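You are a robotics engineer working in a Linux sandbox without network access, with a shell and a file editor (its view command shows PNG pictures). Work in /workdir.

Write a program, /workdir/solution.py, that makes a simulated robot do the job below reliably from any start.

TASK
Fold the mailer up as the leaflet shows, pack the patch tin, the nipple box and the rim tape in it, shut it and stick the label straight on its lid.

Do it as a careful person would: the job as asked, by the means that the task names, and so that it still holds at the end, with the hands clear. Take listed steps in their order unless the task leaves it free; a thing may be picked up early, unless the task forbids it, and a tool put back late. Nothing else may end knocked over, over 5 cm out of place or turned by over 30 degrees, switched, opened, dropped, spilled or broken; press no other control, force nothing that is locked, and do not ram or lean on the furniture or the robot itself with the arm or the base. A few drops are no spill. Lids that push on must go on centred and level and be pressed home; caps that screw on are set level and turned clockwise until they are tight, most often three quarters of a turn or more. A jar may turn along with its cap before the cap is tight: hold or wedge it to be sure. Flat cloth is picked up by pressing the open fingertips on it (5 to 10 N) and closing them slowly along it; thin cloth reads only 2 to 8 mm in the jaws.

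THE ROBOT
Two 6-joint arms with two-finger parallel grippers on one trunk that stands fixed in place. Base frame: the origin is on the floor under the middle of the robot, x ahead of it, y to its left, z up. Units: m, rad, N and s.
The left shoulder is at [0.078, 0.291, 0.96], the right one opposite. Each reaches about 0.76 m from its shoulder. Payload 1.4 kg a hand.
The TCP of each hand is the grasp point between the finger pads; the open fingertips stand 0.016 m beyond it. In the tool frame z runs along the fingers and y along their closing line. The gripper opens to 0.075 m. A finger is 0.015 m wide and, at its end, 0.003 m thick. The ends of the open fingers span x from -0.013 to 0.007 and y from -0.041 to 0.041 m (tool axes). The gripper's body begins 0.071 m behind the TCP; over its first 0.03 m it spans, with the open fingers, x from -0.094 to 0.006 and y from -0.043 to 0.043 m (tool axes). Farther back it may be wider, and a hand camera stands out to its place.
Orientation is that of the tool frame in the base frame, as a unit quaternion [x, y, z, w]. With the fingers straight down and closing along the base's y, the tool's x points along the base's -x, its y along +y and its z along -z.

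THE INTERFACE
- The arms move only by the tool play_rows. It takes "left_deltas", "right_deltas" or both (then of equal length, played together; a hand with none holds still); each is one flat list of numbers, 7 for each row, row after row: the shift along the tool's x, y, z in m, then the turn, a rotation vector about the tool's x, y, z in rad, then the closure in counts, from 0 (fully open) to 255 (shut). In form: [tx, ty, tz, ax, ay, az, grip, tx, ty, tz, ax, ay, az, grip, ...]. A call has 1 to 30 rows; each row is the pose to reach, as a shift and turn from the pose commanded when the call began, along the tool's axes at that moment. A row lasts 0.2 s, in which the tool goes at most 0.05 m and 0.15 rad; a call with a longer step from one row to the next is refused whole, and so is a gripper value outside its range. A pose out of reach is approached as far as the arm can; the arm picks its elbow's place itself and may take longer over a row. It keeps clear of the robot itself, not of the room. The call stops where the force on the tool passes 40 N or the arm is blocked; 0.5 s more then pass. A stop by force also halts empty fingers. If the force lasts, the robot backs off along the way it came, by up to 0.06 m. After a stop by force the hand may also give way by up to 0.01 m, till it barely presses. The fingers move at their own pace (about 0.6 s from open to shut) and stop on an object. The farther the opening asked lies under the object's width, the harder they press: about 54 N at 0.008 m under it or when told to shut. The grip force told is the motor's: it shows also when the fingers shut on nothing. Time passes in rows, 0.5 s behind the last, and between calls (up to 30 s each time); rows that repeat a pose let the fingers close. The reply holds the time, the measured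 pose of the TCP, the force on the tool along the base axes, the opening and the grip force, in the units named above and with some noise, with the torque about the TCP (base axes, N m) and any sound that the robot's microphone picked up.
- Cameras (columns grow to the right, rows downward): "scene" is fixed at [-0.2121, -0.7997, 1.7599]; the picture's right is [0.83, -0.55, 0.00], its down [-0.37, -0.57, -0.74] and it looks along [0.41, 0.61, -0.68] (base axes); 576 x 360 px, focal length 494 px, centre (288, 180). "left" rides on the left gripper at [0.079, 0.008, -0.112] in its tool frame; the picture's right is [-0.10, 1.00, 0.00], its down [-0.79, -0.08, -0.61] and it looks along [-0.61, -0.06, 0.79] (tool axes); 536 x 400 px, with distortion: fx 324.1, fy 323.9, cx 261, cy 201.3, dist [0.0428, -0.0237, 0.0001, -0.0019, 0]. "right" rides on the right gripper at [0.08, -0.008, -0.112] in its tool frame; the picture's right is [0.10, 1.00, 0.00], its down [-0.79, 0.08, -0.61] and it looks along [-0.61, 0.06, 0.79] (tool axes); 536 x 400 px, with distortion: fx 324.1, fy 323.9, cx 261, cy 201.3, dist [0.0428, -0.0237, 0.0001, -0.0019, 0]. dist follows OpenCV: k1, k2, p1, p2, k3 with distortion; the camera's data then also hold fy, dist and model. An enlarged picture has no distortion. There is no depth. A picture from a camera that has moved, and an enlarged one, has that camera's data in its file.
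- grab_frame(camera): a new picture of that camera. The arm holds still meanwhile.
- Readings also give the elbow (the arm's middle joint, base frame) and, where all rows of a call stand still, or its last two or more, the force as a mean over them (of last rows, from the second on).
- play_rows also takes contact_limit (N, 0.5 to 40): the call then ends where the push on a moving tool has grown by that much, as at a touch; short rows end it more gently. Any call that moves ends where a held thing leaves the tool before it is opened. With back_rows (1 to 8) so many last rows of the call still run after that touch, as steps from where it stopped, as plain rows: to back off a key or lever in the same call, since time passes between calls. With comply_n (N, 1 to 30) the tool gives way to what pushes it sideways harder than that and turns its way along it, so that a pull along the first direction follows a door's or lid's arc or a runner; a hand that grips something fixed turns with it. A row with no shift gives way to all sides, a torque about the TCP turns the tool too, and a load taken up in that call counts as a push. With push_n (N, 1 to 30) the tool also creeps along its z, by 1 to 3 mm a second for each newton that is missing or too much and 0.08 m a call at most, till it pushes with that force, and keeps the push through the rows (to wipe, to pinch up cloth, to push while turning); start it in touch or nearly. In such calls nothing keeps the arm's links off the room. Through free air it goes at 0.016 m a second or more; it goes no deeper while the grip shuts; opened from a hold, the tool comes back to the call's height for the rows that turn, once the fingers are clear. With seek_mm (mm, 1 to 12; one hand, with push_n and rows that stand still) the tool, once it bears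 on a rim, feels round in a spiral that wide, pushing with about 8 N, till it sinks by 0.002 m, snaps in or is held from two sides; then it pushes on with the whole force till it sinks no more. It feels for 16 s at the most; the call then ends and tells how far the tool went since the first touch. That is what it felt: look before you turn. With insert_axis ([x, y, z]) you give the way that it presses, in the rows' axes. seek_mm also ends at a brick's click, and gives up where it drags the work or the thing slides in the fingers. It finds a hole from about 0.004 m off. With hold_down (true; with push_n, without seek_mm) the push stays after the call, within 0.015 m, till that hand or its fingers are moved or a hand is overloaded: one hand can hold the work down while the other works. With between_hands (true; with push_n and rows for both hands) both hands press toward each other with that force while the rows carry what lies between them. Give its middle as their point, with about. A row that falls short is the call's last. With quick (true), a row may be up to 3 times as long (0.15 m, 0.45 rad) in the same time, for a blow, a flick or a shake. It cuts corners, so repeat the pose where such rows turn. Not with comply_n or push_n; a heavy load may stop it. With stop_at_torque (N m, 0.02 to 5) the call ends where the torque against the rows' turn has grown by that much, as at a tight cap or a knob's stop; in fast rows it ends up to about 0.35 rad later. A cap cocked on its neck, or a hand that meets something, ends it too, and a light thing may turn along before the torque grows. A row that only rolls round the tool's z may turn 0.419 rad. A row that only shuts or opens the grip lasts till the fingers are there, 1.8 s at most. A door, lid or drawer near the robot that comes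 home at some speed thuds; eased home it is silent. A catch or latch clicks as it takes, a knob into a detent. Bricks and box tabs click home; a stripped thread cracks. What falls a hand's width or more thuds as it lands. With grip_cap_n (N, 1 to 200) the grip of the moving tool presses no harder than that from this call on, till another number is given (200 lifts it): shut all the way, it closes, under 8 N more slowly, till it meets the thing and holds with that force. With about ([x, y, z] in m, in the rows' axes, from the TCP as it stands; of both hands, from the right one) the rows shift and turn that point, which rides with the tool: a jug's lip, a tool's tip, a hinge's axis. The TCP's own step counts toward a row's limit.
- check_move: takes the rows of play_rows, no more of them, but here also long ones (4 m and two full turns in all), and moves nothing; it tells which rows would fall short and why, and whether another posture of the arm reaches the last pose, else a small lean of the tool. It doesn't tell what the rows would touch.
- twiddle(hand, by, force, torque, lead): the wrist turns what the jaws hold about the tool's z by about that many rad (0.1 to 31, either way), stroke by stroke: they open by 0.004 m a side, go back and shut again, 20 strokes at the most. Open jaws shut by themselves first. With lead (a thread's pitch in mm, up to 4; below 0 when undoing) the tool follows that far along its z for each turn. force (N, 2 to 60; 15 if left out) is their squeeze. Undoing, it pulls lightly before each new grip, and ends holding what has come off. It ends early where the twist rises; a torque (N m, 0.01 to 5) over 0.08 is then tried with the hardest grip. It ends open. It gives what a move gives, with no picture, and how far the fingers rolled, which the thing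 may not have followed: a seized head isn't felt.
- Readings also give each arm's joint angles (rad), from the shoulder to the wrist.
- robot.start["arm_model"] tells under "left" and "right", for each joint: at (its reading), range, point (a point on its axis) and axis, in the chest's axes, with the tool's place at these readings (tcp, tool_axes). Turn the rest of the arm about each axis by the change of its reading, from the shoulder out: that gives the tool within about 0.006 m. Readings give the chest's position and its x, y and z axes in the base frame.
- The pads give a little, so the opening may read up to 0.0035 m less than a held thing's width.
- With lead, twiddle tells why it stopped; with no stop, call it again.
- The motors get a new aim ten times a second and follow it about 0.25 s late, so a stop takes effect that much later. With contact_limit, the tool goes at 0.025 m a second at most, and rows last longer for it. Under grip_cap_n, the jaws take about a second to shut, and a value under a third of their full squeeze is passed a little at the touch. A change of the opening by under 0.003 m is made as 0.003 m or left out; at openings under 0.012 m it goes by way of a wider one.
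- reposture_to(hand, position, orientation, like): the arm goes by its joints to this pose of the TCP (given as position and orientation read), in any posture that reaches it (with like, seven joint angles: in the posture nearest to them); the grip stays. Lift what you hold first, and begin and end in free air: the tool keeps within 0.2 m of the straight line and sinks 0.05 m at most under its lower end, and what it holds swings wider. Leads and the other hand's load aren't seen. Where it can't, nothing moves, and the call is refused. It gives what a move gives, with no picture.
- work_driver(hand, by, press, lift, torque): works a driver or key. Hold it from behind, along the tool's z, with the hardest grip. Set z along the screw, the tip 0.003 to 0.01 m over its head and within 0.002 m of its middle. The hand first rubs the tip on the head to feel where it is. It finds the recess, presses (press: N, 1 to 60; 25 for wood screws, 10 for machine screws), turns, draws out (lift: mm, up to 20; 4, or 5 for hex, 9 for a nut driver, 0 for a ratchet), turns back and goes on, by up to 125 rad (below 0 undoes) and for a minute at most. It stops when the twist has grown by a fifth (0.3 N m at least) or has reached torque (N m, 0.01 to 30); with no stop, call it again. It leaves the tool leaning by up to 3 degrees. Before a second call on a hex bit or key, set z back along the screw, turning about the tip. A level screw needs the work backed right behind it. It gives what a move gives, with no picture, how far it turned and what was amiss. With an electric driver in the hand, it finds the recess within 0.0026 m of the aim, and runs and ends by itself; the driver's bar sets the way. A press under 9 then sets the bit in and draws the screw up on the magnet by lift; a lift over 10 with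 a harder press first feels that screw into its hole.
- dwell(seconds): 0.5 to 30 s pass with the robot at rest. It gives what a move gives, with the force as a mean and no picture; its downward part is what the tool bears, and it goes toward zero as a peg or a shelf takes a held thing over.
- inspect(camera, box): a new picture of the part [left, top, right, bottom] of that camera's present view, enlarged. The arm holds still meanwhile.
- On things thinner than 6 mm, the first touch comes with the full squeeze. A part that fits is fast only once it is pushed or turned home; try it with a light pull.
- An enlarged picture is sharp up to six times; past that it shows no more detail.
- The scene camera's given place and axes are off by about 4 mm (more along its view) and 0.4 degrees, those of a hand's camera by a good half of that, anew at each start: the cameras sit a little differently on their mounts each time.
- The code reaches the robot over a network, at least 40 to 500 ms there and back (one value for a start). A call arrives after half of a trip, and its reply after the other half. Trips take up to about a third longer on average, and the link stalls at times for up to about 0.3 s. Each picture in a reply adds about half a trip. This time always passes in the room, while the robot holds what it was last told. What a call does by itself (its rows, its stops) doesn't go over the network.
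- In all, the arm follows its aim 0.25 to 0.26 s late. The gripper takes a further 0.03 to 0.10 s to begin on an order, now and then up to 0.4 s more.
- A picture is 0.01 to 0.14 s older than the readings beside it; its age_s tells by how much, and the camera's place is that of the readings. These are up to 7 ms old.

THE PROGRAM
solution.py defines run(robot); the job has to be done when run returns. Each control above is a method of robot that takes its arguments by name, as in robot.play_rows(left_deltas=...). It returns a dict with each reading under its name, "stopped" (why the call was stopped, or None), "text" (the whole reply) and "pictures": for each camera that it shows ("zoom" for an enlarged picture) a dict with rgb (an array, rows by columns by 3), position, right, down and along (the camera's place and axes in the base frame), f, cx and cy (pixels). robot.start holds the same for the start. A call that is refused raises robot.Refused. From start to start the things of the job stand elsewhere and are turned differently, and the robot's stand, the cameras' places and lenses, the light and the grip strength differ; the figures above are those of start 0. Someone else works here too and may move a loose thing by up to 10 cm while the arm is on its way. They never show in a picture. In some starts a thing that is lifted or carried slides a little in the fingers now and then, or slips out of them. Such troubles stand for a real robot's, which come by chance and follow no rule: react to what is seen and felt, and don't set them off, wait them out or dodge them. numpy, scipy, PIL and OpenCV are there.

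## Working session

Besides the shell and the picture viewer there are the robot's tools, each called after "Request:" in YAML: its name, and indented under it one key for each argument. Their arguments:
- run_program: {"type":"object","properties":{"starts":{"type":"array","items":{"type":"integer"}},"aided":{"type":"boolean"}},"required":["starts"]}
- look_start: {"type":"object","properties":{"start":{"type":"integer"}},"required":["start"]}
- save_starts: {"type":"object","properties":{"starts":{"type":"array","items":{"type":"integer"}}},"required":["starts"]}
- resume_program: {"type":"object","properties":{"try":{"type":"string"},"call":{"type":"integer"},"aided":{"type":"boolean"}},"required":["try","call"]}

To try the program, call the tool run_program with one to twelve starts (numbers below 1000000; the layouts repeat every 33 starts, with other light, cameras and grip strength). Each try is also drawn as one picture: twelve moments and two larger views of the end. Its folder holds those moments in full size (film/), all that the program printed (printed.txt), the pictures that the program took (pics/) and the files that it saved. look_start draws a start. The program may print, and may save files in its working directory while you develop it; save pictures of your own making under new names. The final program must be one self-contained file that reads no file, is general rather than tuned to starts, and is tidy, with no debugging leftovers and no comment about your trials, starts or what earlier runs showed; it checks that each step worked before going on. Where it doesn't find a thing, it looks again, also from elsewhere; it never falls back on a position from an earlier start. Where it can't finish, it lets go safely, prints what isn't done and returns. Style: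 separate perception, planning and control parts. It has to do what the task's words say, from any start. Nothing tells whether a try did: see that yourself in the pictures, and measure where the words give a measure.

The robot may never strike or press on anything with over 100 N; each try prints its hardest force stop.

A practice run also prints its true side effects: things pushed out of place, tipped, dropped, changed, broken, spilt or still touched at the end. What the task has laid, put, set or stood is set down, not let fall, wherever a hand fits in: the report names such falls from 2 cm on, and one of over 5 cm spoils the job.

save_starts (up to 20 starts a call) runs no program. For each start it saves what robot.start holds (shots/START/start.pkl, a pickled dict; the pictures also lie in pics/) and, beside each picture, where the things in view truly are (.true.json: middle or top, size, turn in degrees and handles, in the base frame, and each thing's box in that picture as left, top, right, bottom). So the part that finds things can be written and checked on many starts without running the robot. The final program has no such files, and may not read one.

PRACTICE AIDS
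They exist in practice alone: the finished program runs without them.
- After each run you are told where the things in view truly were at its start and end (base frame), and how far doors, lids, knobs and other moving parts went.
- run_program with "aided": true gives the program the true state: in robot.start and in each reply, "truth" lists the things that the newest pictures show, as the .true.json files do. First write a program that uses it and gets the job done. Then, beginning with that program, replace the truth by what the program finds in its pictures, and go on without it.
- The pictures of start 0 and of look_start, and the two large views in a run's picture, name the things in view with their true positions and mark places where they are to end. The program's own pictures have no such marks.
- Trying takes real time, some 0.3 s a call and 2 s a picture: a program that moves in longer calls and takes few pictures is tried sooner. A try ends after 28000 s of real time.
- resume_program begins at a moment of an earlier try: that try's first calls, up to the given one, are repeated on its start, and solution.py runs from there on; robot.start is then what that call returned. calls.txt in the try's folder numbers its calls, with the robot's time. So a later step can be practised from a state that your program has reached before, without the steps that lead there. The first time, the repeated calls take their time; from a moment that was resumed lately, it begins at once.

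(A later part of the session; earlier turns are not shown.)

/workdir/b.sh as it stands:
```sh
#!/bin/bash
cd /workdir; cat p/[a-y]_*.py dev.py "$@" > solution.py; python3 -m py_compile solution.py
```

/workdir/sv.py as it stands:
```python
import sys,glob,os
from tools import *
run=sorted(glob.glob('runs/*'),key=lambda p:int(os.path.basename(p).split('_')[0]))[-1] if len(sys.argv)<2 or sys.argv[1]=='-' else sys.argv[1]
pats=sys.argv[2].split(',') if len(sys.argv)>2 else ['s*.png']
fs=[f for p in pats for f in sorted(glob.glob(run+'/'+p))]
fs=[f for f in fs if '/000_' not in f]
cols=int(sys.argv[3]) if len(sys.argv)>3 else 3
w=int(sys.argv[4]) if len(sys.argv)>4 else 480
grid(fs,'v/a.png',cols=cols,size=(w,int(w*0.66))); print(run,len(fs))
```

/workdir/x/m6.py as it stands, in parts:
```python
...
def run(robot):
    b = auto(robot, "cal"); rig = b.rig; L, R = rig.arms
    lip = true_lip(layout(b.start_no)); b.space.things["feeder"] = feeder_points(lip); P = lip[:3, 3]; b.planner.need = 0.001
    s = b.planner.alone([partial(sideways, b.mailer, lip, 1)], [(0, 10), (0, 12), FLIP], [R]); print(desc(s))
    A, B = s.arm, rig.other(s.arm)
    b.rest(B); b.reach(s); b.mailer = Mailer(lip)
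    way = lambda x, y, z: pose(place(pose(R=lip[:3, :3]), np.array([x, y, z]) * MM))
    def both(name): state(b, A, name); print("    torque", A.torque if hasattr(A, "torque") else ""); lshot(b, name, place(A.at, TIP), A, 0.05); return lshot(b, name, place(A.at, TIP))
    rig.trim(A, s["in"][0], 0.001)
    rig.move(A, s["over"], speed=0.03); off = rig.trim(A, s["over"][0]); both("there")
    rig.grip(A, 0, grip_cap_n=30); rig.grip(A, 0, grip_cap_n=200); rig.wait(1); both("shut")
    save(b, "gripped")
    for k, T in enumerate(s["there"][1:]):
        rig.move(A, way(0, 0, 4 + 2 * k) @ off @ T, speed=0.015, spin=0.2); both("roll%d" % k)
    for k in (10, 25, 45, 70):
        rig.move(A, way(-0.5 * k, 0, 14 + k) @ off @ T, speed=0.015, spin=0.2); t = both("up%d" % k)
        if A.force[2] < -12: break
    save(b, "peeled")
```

View /workdir/v/a.png

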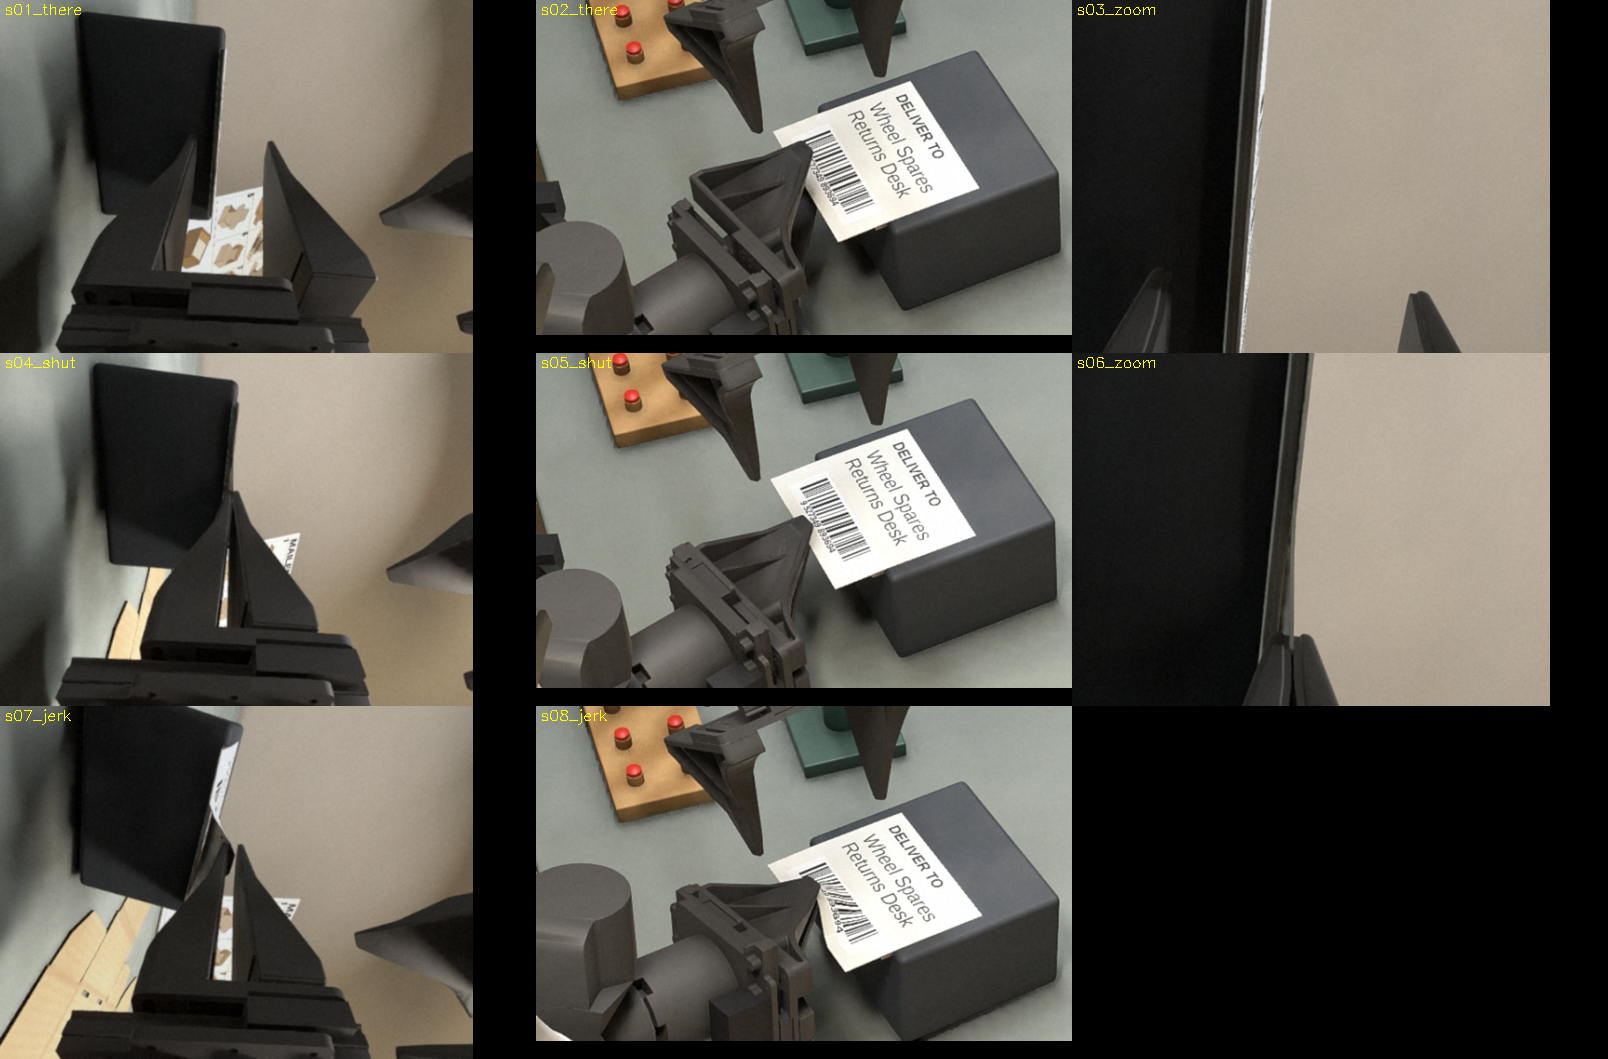

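```bash
cd /workdir && sed -i 's/\[(0, 10), (0, 12)/[(0, 20), (0, 12)/' x/m6.py && ./b.sh x/m6.py && grep -c "(0, 20), (0, 12)" solution.py
```

```text
1
```

Request:
resume_program:
  try: "039_start15"
  call: 40
  aided: true

```text
start 15: the program ran to its end; ended at 100 s after 34 calls; force stops 0; side effects: post label is still touched; picture: runs/066_start15/film.png
truly, at the start (base frame, m): mailer middle [0.409, -0.049, 0.731], turned -115.0 degrees; patch tin middle [0.408, -0.476, 0.742], turned -153.0 degrees; mailer inside top [0.413, -0.051, 0.733], turned -115.0 degrees; nipple box middle [0.379, -0.41, 0.742], turned -162.0 degrees; rim tape middle [0.354, -0.34, 0.742], turned -157.0 degrees; label middle [0.332, 0.328, 0.805], turned -93.0 degrees; blue nipple driver middle [0.412, 0.49, 0.796], turned -90.0 degrees; label feeder middle [0.369, 0.326, 0.767], turned -93.0 degrees; driver holder middle [0.41, 0.49, 0.753], turned -90.0 degrees; mailer right inner wall middle [0.323, -0.234, 0.731], turned to 0.0 degrees (shut 90.0, open 0.0); spares tray middle [0.38, -0.407, 0.736], turned -157.0 degrees; mailer right wall top middle [0.339, -0.199, 0.731], turned to 0.0 degrees (shut 90.0, open 0.0); plug rack middle [0.285, 0.53, 0.741], turned -90.0 degrees; mailer right outer wall middle [0.356, -0.163, 0.731], turned to -0.0 degrees (shut 90.0, open 0.0); mailer right back ear middle [0.446, -0.188, 0.731], turned to 0.0 degrees (shut 90.0, open 0.0); mailer right front ear middle [0.28, -0.11, 0.731], turned to -0.0 degrees (shut 90.0, open 0.0)
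truly, at the end (base frame, m): mailer middle [0.409, -0.049, 0.731], turned -115.0 degrees; patch tin middle [0.408, -0.476, 0.742], turned -153.0 degrees; mailer inside top [0.413, -0.051, 0.733], turned -115.0 degrees; nipple box middle [0.379, -0.41, 0.742], turned -162.0 degrees; rim tape middle [0.354, -0.34, 0.742], turned -157.0 degrees; label middle [0.336, 0.337, 0.832], turned -94.0 degrees; label feeder middle [0.369, 0.326, 0.767], turned -93.0 degrees; rim plug middle [0.303, 0.476, 0.752], turned -90.0 degrees; rim plug middle [0.267, 0.476, 0.752], turned -90.0 degrees; rim plug middle [0.303, 0.512, 0.752], turned -90.0 degrees; rim plug middle [0.267, 0.512, 0.752], turned -90.0 degrees; mailer left front ear middle [0.373, 0.089, 0.731], turned to -0.0 degrees (shut 90.0, open 0.0); plug rack middle [0.285, 0.53, 0.741], turned -90.0 degrees; rim plug middle [0.303, 0.548, 0.752], turned -90.0 degrees; rim plug middle [0.267, 0.548, 0.752], turned -90.0 degrees; mailer left wall top middle [0.479, 0.1, 0.731], turned to 0.0 degrees (shut 90.0, open 0.0)
truly, parts that move: mailer right inner wall turns from 90 (shut) to 0 (open) degrees: 0 at the start, 0 to 0 on the way, 0 at the end; mailer right wall top turns from 90 (shut) to 0 (open) degrees: 0 at the start, 0 to 0 on the way, 0 at the end; mailer right outer wall turns from 90 (shut) to 0 (open) degrees: -0 at the start, -0 to -0 on the way, -0 at the end; mailer right back ear turns from 90 (shut) to 0 (open) degrees: 0 at the start, 0 to 0 on the way, 0 at the end; mailer right front ear turns from 90 (shut) to 0 (open) degrees: -0 at the start, -0 to -0 on the way, -0 at the end; mailer left front ear turns from 90 (shut) to 0 (open) degrees: -0 at the start, -0 to -0 on the way, -0 at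 the end; mailer left wall top turns from 90 (shut) to 0 (open) degrees: 0 at the start, 0 to 0 on the way, 0 at the end; mailer left outer wall turns from 90 (shut) to 0 (open) degrees: -0 at the start, -0 to -0 on the way, -0 at the end
FAILED Trouble('the right hand cannot reach [0.3 0.3 0.9]')
real 40 s, cpu 3 s
```

```bash
cd /workdir && cat runs/066_start15/log.txt | grep -v "^    " | cut -c1-200; python3 sv.py runs/066_start15 's*.png' 6 300
```

```text
from /workdir/runs/039_start15/cal.pkl
right None [19, 0.0, -0.735] room 11
  [46] there r tip [ 27.4 -16.    3.2] aim-at [-0.1  0.1  0.5] F [-1.8  0.7 -1.4] w 35.9 sq 0
   there [([0.332, 0.328, 0.805], -93.0, 0, [0.804, 0.806])]
  [51] shut r tip [ 28.3 -16.6   0.8] aim-at [-1.   0.7  2.9] F [ 0.  -0.3  0.2] w 0.4 sq 19
   shut [([0.332, 0.328, 0.811], -93.0, 1, [0.804, 0.817])]
SAVED gripped after call 53 t=84
  [54] roll0 r tip [ 27.2 -17.9   8.6] aim-at [-0.3  2.   0.3] F [ 0.6 -0.1 -1.6] w 0.4 sq 20
   roll0 [([0.332, 0.329, 0.816], -93.0, 11, [0.805, 0.826])]
  [57] roll1 r tip [ 26.2 -16.7  11.3] aim-at [-0.   0.8  0.7] F [ 0.8 -0.3 -1.3] w 0.4 sq 20
   roll1 [([0.335, 0.33, 0.818], -93.0, 13, [0.804, 0.832])]
  [60] roll2 r tip [ 25.3 -16.6  15.2] aim-at [ 0.1  0.7 -0.1] F [-0.4  0.1 -2. ] w 0.4 sq 19
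   roll2 [([0.335, 0.331, 0.821], -93.0, 18, [0.804, 0.838])]
  [63] roll3 r tip [ 24.9 -15.9  18.7] aim-at [-0.3 -0.  -0.6] F [ 7.5 -1.6  0.7] w 0.4 sq 19
   roll3 [([0.336, 0.332, 0.825], -92.0, 20, [0.805, 0.844])]
  [66] roll4 r tip [ 23.6 -16.3  22.3] aim-at [-0.   0.4 -1.3] F [ 7.2 -1.3  1. ] w 0.4 sq 20
   roll4 [([0.336, 0.333, 0.827], -93.0, 24, [0.805, 0.849])]
  [69] roll5 r tip [ 21.7 -16.4  24.6] aim-at [ 0.7  0.5 -0.9] F [ 8.3 -3.4  0.8] w 0.4 sq 20
   roll5 [([0.336, 0.335, 0.829], -93.0, 26, [0.805, 0.852])]
  [72] up10 r tip [ 17.1 -16.1  34.3] aim-at [ 0.3  0.2 -0.5] F [ 8.3 -3.  -0.4] w 0.4 sq 20
   up10 [([0.336, 0.337, 0.832], -94.0, 32, [0.805, 0.86])]
Traceback (most recent call last):
  File "solution.py", line 2089, in run
  File "solution.py", line 2116, in run
  File "solution.py", line 668, in move
  File "solution.py", line 664, in rows
<run_path>.Trouble: the right hand cannot reach [0.3 0.3 0.9]

runs/066_start15 18
```

View /workdir/v/a.png

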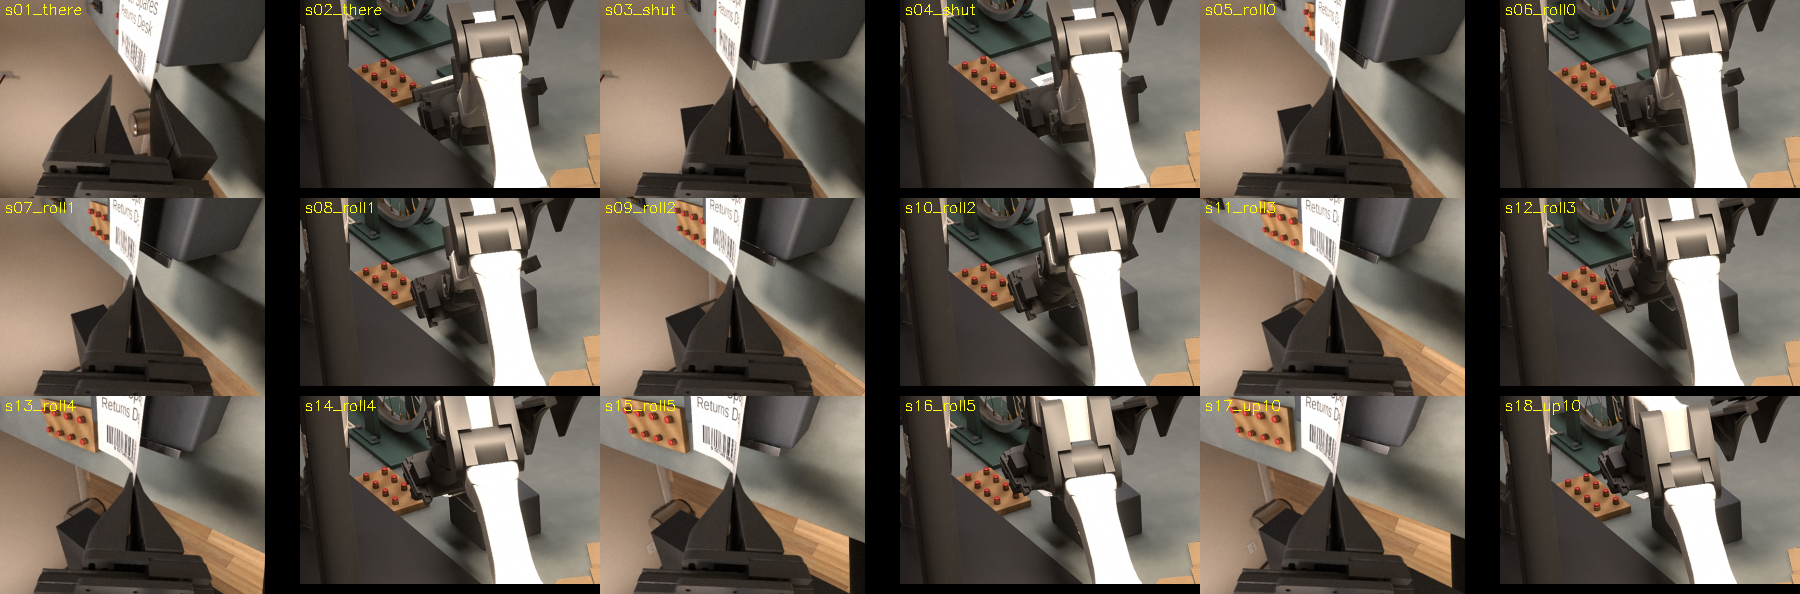

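```bash
cd /workdir && cat p/c_model.py p/d_space.py && sed -n 1,40p p/b_arm.py
```

```text
# ---------------------------------------------------------------- model of the mailer
# Its frame: x to its right, y to its back, z up, from the middle of the base panel.
# A panel's frame: x from its crease outward, y out of its inner face, z along the crease.

CARD = 3 * MM
SIDES = (1, -1)


class Panel:
    def __init__(self, parent, crease, outward, outline):
        self.parent = parent
        out = vec(*outward, 0)
        self.flat = pose(vec(*crease, 0) * MM, np.stack([out, EZ, np.cross(out, EZ)], 1))
        shape = apply(inv(self.flat), vec(*np.array(outline).T, 0) * MM)[:, [0, 2]]
        self.shape = shape if cv2.contourArea(shape.astype(np.float32) * 1000, True) > 0 else shape[::-1]
        self.length, self.low, self.high = shape[:, 0].max(), shape[:, 1].min(), shape[:, 1].max()
        face = grid(np.arange(shape[:, 0].min() + 0.008, self.length, 0.012), np.arange(self.low + 0.008, self.high, 0.012)).T
        self.points = self.lift(np.vstack([rim_points(self.shape, 0.008)[0], face[inside(self.shape, face)]]))

    @staticmethod
    def lift(points, height=0.0):
        return vec(points[..., 0], height, points[..., 1])


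def cut_blank():
    """The die line in mm. Panels at the sides are named with their side: 1 right, -1 left."""
    def whole(half):
        return half + [(-x, y) for x, y in half[::-1] if x]

    panels = {
        "base": Panel(None, (0, 0), (1, 0), whole([(88.2, -56.5), (88.2, 56.5)])),
        "front": Panel("base", (0, -56.5), (0, -1),
                       whole([(84.8, -56.5), (84.8, -129.2), (11, -129.2), (9.3, -123.4), (5.3, -119.5), (0, -118.2)])),
        "back": Panel("base", (0, 56.5), (0, 1), whole([(84.8, 56.5), (84.8, 129.2)])),
        "lid": Panel("back", (0, 129.2), (0, 1), whole([(76.6, 129.2), (76.6, 237.5)])),
        "flap": Panel("lid", (0, 237.5), (0, 1),
                      whole([(71.9, 237.5), (71.9, 283), (70.5, 291), (65.4, 299), (58, 303.8), (50, 305.3)]))}
    ear = [(84.8, 60), (132, 60), (136, 64), (136, 111), (111, 125.2), (84.8, 127)]
    wing = [(76.6, 131.8), (87, 133.3), (94.2, 135.8), (107.5, 143), (117.5, 151.6), (129.2, 164.2), (139.5, 178.3),
            (139.5, 209.5), (76.6, 231.5)]
    strips = {"outer": [(88.2, 56.4), (93, 57.7), (161.3, 57.7)], "top": [(161.3, 53.5), (168, 53.3)],
              "inner": [(168, 53.3), (237, 50.5), (237, 41), (239.5, 38.5), (239.5, 21), (237, 18.5)]}
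    for side in SIDES:
        for wall, end in (("front", -1), ("back", 1)):
            panels[wall + " ear", side] = Panel(wall, (84.8 * side, 88 * end), (side, 0), np.array(ear) * [side, end])
        panels["wing", side] = Panel("lid", (76.6 * side, 194), (side, 0), np.array(wing) * [side, 1])
        parent = "base"
        for name, half in strips.items():
            outline = np.array(half + [(x, -y) for x, y in half[::-1]]) * [side, 1]
            panels[name, side] = Panel(parent, (half[0][0] * side, 0), (side, 0), outline)
            parent = name, side
    return panels


PANELS = cut_blank()
CREASES = list(PANELS)[1:]
SLOT = np.array([(78.6, 18.5), (78.6, 41), (83.4, 41), (83.4, 18.5)]) * MM
LINKS = {name: inv(PANELS[PANELS[name].parent].flat) @ PANELS[name].flat for name in CREASES}


class Mailer:
    """The mailer's pose and fold angles."""

    def __init__(self, T, angles=None):
        self.T = T
        self.angles = angles or dict.fromkeys(CREASES, 0.0)

    def __getitem__(self, name):
        return self.angles[name]

    def bent(self, changes, T=None):
        return Mailer(self.T if T is None else T, {**self.angles, **changes})

    def frames(self):
        frames = {"base": self.T @ PANELS["base"].flat}
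        for name in CREASES:
            frames[name] = frames[PANELS[name].parent] @ LINKS[name] @ turn(EZ, self.angles[name])
        return frames

    def frame(self, name):
        if name == "base":
            return self.T @ PANELS["base"].flat
        return self.crease(name) @ turn(EZ, self.angles[name])

    def crease(self, name):
        """The panel's frame as if it were not folded."""
        return self.frame(PANELS[name].parent) @ LINKS[name]

    def points(self):
        return self.parted([])[1]

    def parted(self, names):
        """Points on these panels, and points on all others."""
        points = {name: apply(frame, PANELS[name].points) for name, frame in self.frames().items()}
        return [np.vstack([np.zeros((0, 3))] + [P for name, P in points.items() if (name in names) == which]) for which in (True, False)]


def sprung(angle):
    """The angle to which a crease springs back from its deepest fold."""
    return max(0.0, 0.65 * angle - 9)


def kind(name):
    return name if isinstance(name, str) else name[0]


# ---------------------------------------------------------------- model of the spares

class Spare:
    """A thing to pack. Its frame T stands under its middle, with x along its length.
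    Its slot is a place in the mailer, where the jaws hold it along the mailer's x, turned by `spin` from its own x."""

    def __init__(self, name, size, slot, spin, nudge=0):
        self.name, self.size, self.slot, self.spin, self.nudge = name, np.array(size) * MM, shift(*np.array(slot) * MM, CARD / 2), spin, nudge * MM
        self.round = size[0] == size[1]
        angle = np.arange(0, 360, 15)
        self.outline = (vec(cosd(angle), sind(angle)) if self.round else np.array([(1, 1), (-1, 1), (-1, -1), (1, -1)])) * self.size[:2] / 2
        self.T = None

    def points(self):
        rim = rim_points(self.outline, 0.008)[0]
        return apply(self.T, np.vstack([vec(*(share * rim).T, z) for share, z in ((1, 0.004), (1, self.size[2]), (0.5, self.size[2]))]))


def spares():
    return [Spare("rim tape", (52, 52, 16), (27, 26), 0, -5), Spare("nipple box", (58, 40, 17), (24, -23), 0, -5),
            Spare("patch tin", (70, 42, 16), (-41, 4), 90)]

# ---------------------------------------------------------------- model of the free space

SHELF = np.array([0.145, 0.42, 0.85])


def stand_distance(P):
    """Clearance of points from the shelf that carries the arms, and from the mast on it."""
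    beyond = vec(P[..., 0], np.abs(P[..., 1]), P[..., 2]) - SHELF
    return np.minimum(norm(beyond.clip(0)) + beyond.max(-1).clip(None, 0) - 0.019, norm(P[..., :2]) - 0.035)


def finger_distance(P, opening):
    """Rough signed distance of points in the tool frame from the fingers."""
    x, y, up = P[..., 0], np.abs(P[..., 1]) - opening / 2, 0.016 - P[..., 2]
    slant = np.minimum((-x - 0.0045 - up) * 0.71, (-x + 0.06 - 2.2 * up) * 0.41)
    outer = y - 0.003 - np.maximum(0.17 * up, 0.33 * up - 0.0045)
    return np.maximum.reduce([-up, up - 0.08, x - 0.0065, -x - 0.094, slant, 0.04 * up - y, outer])


def body_distance(P, opening):
    """Rough signed distance of points in the tool frame from the gripper's body, its motor and the camera."""
    x, y, z = P[..., 0], np.abs(P[..., 1]), P[..., 2]
    plate = np.maximum.reduce([np.abs(x + 0.044) - 0.05, y - np.maximum(0.043, opening / 2 + 0.024), np.abs(z + 0.075) - 0.013])
    motor = np.maximum(np.hypot(x + 0.044, y) - 0.03, np.abs(z + 0.14) - 0.055)
    camera = np.maximum.reduce([np.abs(x - 0.042) - 0.057, y - 0.02, np.abs(z + 0.12) - 0.016])
    return np.minimum.reduce([plate, motor, camera])


def line_distance(P, a, b):
    """The least distance of the points from each line between a and b."""
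    way = b - a
    length = dot(way, way)[..., None]
    ahead = way @ P.T - dot(way, a)[..., None]
    along = np.clip(ahead / length, 0, 1)
    squares = dot(P, P) - 2 * a @ P.T + dot(a, a)[..., None] + along * (along * length - 2 * ahead)
    return np.sqrt(squares.min(-1, initial=1.0).clip(0))


def hand_parts(opening):
    """Points on the hand's convex parts, in the tool frame: lower and upper fingers, plate, motor, camera."""
    half = opening / 2 / MM
    wide = max(43, half + 24)
    levels = [grid(xs, np.add(ys, half), [z]).T for xs, ys, z in (((-4.5, 6.5), (0, 3), 16), ((-29, 6.5), (1, 8), -12),
                                                                 ((-56, -25, 6.5), (2, 17), -40), ((-93, -44, 6.5), (3, 22), -54))]
    fingers = [np.vstack(part) * [1, side, 1] for part in (levels[:3], levels[2:]) for side in SIDES]
    plate = grid((-94, -60, -27, 6.5), (-wide, -wide / 2, 0, wide / 2, wide), (-62, -88)).T
    angle, z = grid(np.arange(0, 360, 45), (-110, -135, -160, -190))
    camera = grid((-15, 25, 65, 99), (-20, 20), (-104, -136)).T
    return [part * MM for part in (*fingers, plate, vec(-44 + 30 * cosd(angle), 30 * sind(angle), z), camera)]


def arm_parts(arm, q, opening):
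    """Points on the convex parts of a hand and its arm."""
    ball, T = unit(np.vstack([np.eye(3), -np.eye(3), grid(SIDES, SIDES, SIDES).T])), arm.true(q)
    parts = [apply(T, part) for part in hand_parts(opening)]
    for a, b, radius in zip(*arm.linkage.bones(q), BONE_RADII):
        spine = np.linspace(a, b, 2 + int(norm(b - a) / 0.035))
        parts += [np.vstack([c + radius * ball, d + radius * ball]) for c, d in zip(spine, spine[1:])]
    return parts


def arm_points(arm, q, opening):
    return np.unique(np.vstack(arm_parts(arm, q, opening)), axis=0)


class Space:
    """Tells how much clearance postures have from the table, the robot and the things that stand about."""

    def __init__(self, table):
        self.table, self.front = table, 0.0
        self.things = {}

    def fixed(self, without=()):
        return np.vstack([np.zeros((0, 3))] + [points for name, points in self.things.items() if name not in without])

    def own_margin(self, arm, q, T, opening):
        """Clearance from the joints' limits, the table (but for the fingertips), the robot's stand and the upper arm."""
        local = np.vstack(hand_parts(opening))
        hand = apply(T, local)
        starts, ends = arm.linkage.bones(q)
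        joints, shoulder, upper = ends[..., 2:, :], starts[..., :1, :], ends[..., :1, :] - starts[..., :1, :]
        along = (dot(hand - shoulder, upper) / dot(upper, upper)).clip(-0.2, 1)
        low = hand[..., 2] - self.table + np.interp(local[:, 2], [-0.04, -0.012, 0.016], [0, 0.01, 1])
        hand_room = np.minimum.reduce([low, stand_distance(hand), norm(hand - shoulder - along[..., None] * upper) - 0.056])
        joint_room = np.minimum(joints[..., 2] - self.table, stand_distance(joints)) - BONE_RADII[2:]
        return np.minimum.reduce([arm.linkage.room(q) * 0.12, hand_room.min(-1), joint_room.min(-1)])

    @staticmethod
    def hand_margin(T, opening, points, fingers=True):
        """Clearance of the hand from the points."""
        if not len(points):
            return np.full(T.shape[:-2], 1.0)
        local = apply(inv(T).astype(np.float32), points.astype(np.float32))
        distance = body_distance(local, opening)
        return (np.minimum(distance, finger_distance(local, opening)) if fingers else distance).min(-1)

    def arm_margin(self, arm, q, T, opening, points, fingers=True):
        """Clearance of the hand and the arm from the points."""
        bones = line_distance(points, *arm.linkage.bones(q)) - BONE_RADII
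        return np.minimum(self.hand_margin(T, opening, points, fingers), bones.min(-1))

    def margin(self, arm, T, opening, points, touched=None, other=None, q=None, spare=0.0):
        """The least of all clearances for each pose. The fingers may meet the points in `touched`;
        `other` are points on the other arm. The robot's own limits count as so much roomier as `spare` says."""
        shape = T.shape[:-2]
        T = T.reshape(-1, 4, 4)
        q = arm.solve(T) if q is None else q.reshape(-1, 6)
        result = self.own_margin(arm, q, T, opening) + spare
        for group, fingers, kept in ((other, True, 0.018 - spare), (points, True, 0.0), (touched, False, 0.0)):
            alive = np.flatnonzero(result > -0.004)
            for i in (np.array_split(alive, len(alive) // 200 + 1) if group is not None and len(alive) else ()):
                result[i] = np.minimum(result[i], self.arm_margin(arm, q[i], T[i], opening, group, fingers) - kept)
        return result.reshape(shape)

    def route(self, arm, goal, opening, points, other):
        """Legs from the arm's aim to the goal posture: out of the narrows, through free air, and into the narrows."""
        def margin(q):
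            T = arm.true(q)
            load = apply(T, TIP[None] if arm.load is None else arm.load)
            room = np.minimum(self.margin(arm, T, opening, points, other=other, q=q, spare=0.012), load[..., 2].min(-1) - self.table)
            return room if arm.load is None else np.minimum(room, np.minimum(tree.query(load)[0], stand_distance(load)).min(-1))

        def stand_off(q):
            if margin(q) > 0.028:
                return q
            ways = unit(grid(*[(-1, -0.4, 0, 0.4, 1)] * 2, (0, 0.4, 1)).T)
            tracks = arm.solve(pose(ways[:, None] * np.linspace(0.01, 0.07, 7)[:, None]) @ arm.true(q))
            room = margin(tracks).clip(None, 0.028)
            best = np.argmax(room.sum(1) + 3 * room.min(1) + 2 * room[:, -1])
            return tracks[best, room[best].argmax()]

        def clear(wanted, *stations):
            return margin(np.vstack([np.linspace(a, b, 2 + int(np.abs(b - a).max() / 0.05)) for a, b in zip(stations, stations[1:])])).min() > wanted

        tree = cKDTree(np.vstack([points, other]))
        start, end, random = stand_off(arm.aim_q), stand_off(goal), np.random.default_rng(0)
        for wanted in np.minimum((0.022, 0.012), margin(np.array([start, end])).min() - 0.003):
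            if clear(wanted, start, end):
                return [start], [end], [goal]
            for count, shares in ((150, (0.5,)), (400, (0.1, 0.9))):
                scale = np.linspace(0.25, 1.5, count)[:, None, None]
                stray = scale * (random.normal(size=(count, len(shares), 6)) * [0.06, 0.06, 0.04, 0.25, 0.25, 0.25] + [0, 0, 0.08, 0, 0, 0])
                middle = arm.true(start + np.array(shares)[:, None] * (end - start))
                q = arm.solve(pose(middle[..., :3, 3] + stray[..., :3], rot(stray[..., 3:]) @ middle[..., :3, :3]))
                for stations in q[margin(q).min(1) > wanted][:40]:
                    if clear(wanted, start, *stations, end):
                        return [start], [*stations, end], [goal]
        raise Trouble(f"the {arm.side} hand finds no free way to {np.round(arm.true(goal)[:3, 3], 3)}")

# ---------------------------------------------------------------- model of the arms

JOINTS = [0, 1, 3, 4, 5, 6]
OPEN = 75 * MM
TIP = np.array([1, 0, 16]) * MM

# An arm's errors: joint zeros, camera mount (shift, turn), foot shift, foot tilt.
ERROR_MEAN = np.array([0, -6, 5, 7, 0, 0, 0.3, 0, 3.4, 2, 1, 0, 4, 0, -1.5, 0, -17]) / 1000
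ERROR_MIRRORED = np.array([-2, 0, 0, 0, 2, 5, 0, 0, 0, 0, 0, 0, 0, 0.7, 0, 10, 0]) / 1000
ERROR_SPREAD = np.array([15, 12, 10, 35, 40, 40, 2.2, 2.2, 2.7, 4, 4, 4, 4, 3, 3, 5, 5]) / 1000
FLEX = np.array([1.0, 0.2, 13.5, 15, -10]) / 1000
MASSES = np.array([1.2, 0.9, 0.4, 0.4, 0.8])
BONE_RADII = np.array([40, 40, 44, 38, 36, 32]) * MM
STIFFNESS = np.array([250, 220, 95, 18, 13, 10])


class Linkage:
    """Closed-form kinematics. Angles: swing, lift, elbow, wrist pitch, wrist side, roll."""

    def __init__(self, model, chest):
        points = apply(chest, np.array(model["point"])[JOINTS])
        ways = unit(np.array(model["axis"])[JOINTS] @ chest[:3, :3].T)
        u, _, vt = np.linalg.svd(np.array(model["tool_axes"]).T)
        tool = chest @ pose(model["tcp"], u @ vt)
        along = np.linalg.lstsq(np.stack([ways[4], -ways[5]], 1), points[5] - points[4], rcond=None)[0][0]
        wrist = points[4] + along * ways[4]
        self.wrist = place(inv(tool), wrist)
        self.foot = points[0]
        self.shoulder = np.array([norm((points[1] - points[0])[:2]), points[1][2]])
        self.links = norm(np.array([points[2] - points[1], points[3] - points[2], wrist - points[3]]))
        mirror = np.sign(ways[0][2])
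        signs = np.array([mirror, 1, 1, 1, mirror, mirror])
        zeros = np.array([0, 0, 0.24, -0.24, np.pi / 2, 0])
        self.limits = np.sort((np.array(model["range"])[JOINTS] - zeros[:, None]) * signs[:, None], 1)

    @staticmethod
    def plane(swing):
        ahead = vec(np.cos(swing), np.sin(swing), 0)
        return ahead, np.cross(EZ, ahead), lambda a: np.sin(a)[..., None] * ahead + np.cos(a)[..., None] * EZ
```

```bash
cd /workdir && cat truth.py; python3 -c "
import cv2,numpy as np
r='runs/066_start15/'
a=[cv2.imread(r+n+'.png')[0:260,150:500] for n in ('s11_roll3','s17_up10')]
cv2.imwrite('v/a.png',cv2.resize(np.hstack(a),None,fx=2,fy=2,interpolation=cv2.INTER_CUBIC))"
```

```text
FLAT={'mailer':{'centre':(0,0)},'front wall':{'centre':(0,-92.9),'pivot':(0,-56.5)},'back wall':{'centre':(0,92.9),'pivot':(0,56.5)},'lid':{'centre':(0,183.8),'pivot':(0,129.2)}}
for sd_,sg in (('left',-1),('right',1)):
    for n_,d_ in {'front ear':{'centre':(110.1,-91.7),'pivot':(84.8,-93.8)},'back ear':{'centre':(110.1,91.7),'pivot':(84.8,93.8)},'outer wall':{'centre':(125.05,0),'pivot':(88.3,0)},'wall top':{'centre':(164.7,0),'pivot':(161.3,0)},'inner wall':{'centre':(204.15,0),'pivot':(168,0)}}.items():
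        FLAT[sd_+' '+n_]={k:(sg*v[0],v[1]) for k,v in d_.items()}
def crease_of(name):
    n=name.replace('mailer ',''); side={'left':-1,'right':1}.get(n.split()[0])
    if side: n=n.split(' ',1)[1]
    n={'front wall':'front','back wall':'back','outer wall':'outer','wall top':'top','inner wall':'inner','lid wing':'wing','tuck flap':'flap','lid flap':'flap'}.get(n,n)
    return (n,side) if side else n
def true_mailer(truth, last=None):
    """Mailer from a truth list (angles not listed are kept from `last`)."""
    ang=dict(last.angles) if last else dict.fromkeys(CREASES,0.0)
    for t in truth:
        if 'now' in t and t['name'].startswith('mailer'): ang[crease_of(t['name'])]=t['now']
    fr=Mailer(np.eye(4),ang).frames(); A,B=[],[]
    for t in truth:
        n=t['name'].replace('mailer ','')
        for k,v in FLAT.get(n,{}).items():
            c='base' if n=='mailer' else crease_of(t['name'])
            if k in t and (k=='pivot' or all(abs(ang[x])<3 for x in lineage(c))):
                A.append(place(fr[c]@inv(PANELS[c].flat),vec(*v,0)*MM)[:2]); B.append(t[k][:2])
    if len(A)<3:
        t=[t for t in truth if t['name']=='mailer']
        return Mailer(shift(*t[0]['centre'][:2],0.7315)@turn(EZ,t[0]['yaw']) if t else last.T,ang)
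    A,B=np.array(A),np.array(B); a,b=A-A.mean(0),B-B.mean(0)
    th=np.degrees(np.arctan2((a[:,0]*b[:,1]-a[:,1]*b[:,0]).sum(),(a*b).sum())); R=turn(EZ,th)
    return Mailer(shift(*(B.mean(0)-R[:2,:2]@A.mean(0)),0.7315)@R,ang)
def tag(name): return str(name) if not isinstance(name,tuple) else ''.join(w[0] for w in name[0].split())+'_LR'[(name[1]>0)+1]
def show(m, least=0.6):
    return f"at {m.T[0,3]*1e3:.1f},{m.T[1,3]*1e3:.1f},{heading(m.T)+90:.1f} "+" ".join(f"{tag(k)}={v:.0f}" for k,v in m.angles.items() if abs(v)>least)
def draw(view, m, T=None, scale=1):
    im=cv2.resize(view.rgb[:,:,::-1],None,fx=scale,fy=scale,interpolation=cv2.INTER_CUBIC); e=Edges(m,view,view.T if T is None else T)
    h=cv2.resize(view.hidden,None,fx=scale,fy=scale,interpolation=cv2.INTER_NEAREST)>0; im[h]=(im[h]*0.7+[70,0,0]).astype(np.uint8)
    miss,w=e.match(view,np.maximum(1.5*e.scale,1.5))
    for p,ww,c in zip(e.pixels,w,e.cut): cv2.circle(im,tuple(((p+.5)*scale*4-2).astype(int)),4,(0,0,255) if ww==0 else (0,255,0) if c else (255,255,0),-1,cv2.LINE_AA,2)
    return im
def true_things(truth):
    """Poses (on the table) of tray and feeder from a truth list."""
    d={t['name']:t for t in truth}; out={}
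    P=np.array([d[n]['centre'][:2] for n in ('patch tin','nipple box','rim tape')]); ax=np.linalg.svd(P-P.mean(0))[2][0]
    out['tray']=shift(*P.mean(0),0.73)@turn(EZ,np.degrees(np.arctan2(ax[1],ax[0])))
    if 'label' in d: out['feeder']=shift(*d['label']['centre'][:2],0.73)@turn(EZ,d['label']['yaw'])@shift(0,0.037,0)
    return out
def true_points(truth):
    t=true_things(truth); out={'tray':block_points(t['tray'],(0.24,0.12,0.02))}
    if 'feeder' in t: out['feeder']=np.vstack([block_points(t['feeder'],(0.12,0.118,0.075)),block_points(t['feeder']@shift(0,-0.037,0.074),(0.1,0.092,0.001))])
    return out

def true_spares(truth):
    d={t['name']:t for t in truth}; out=spares()
    for sp in out: t=d[sp.name]; sp.T=shift(*t['centre'][:2],t['foot_top_z'][0])@turn(EZ,t['yaw'])
    return out
def tray_rim(truth):
    return apply(true_things(truth)['tray'],vec(*rim_points(np.array([(1,1),(-1,1),(-1,-1),(1,-1)])*[0.12,0.06],0.01)[0].T,0.012))
```

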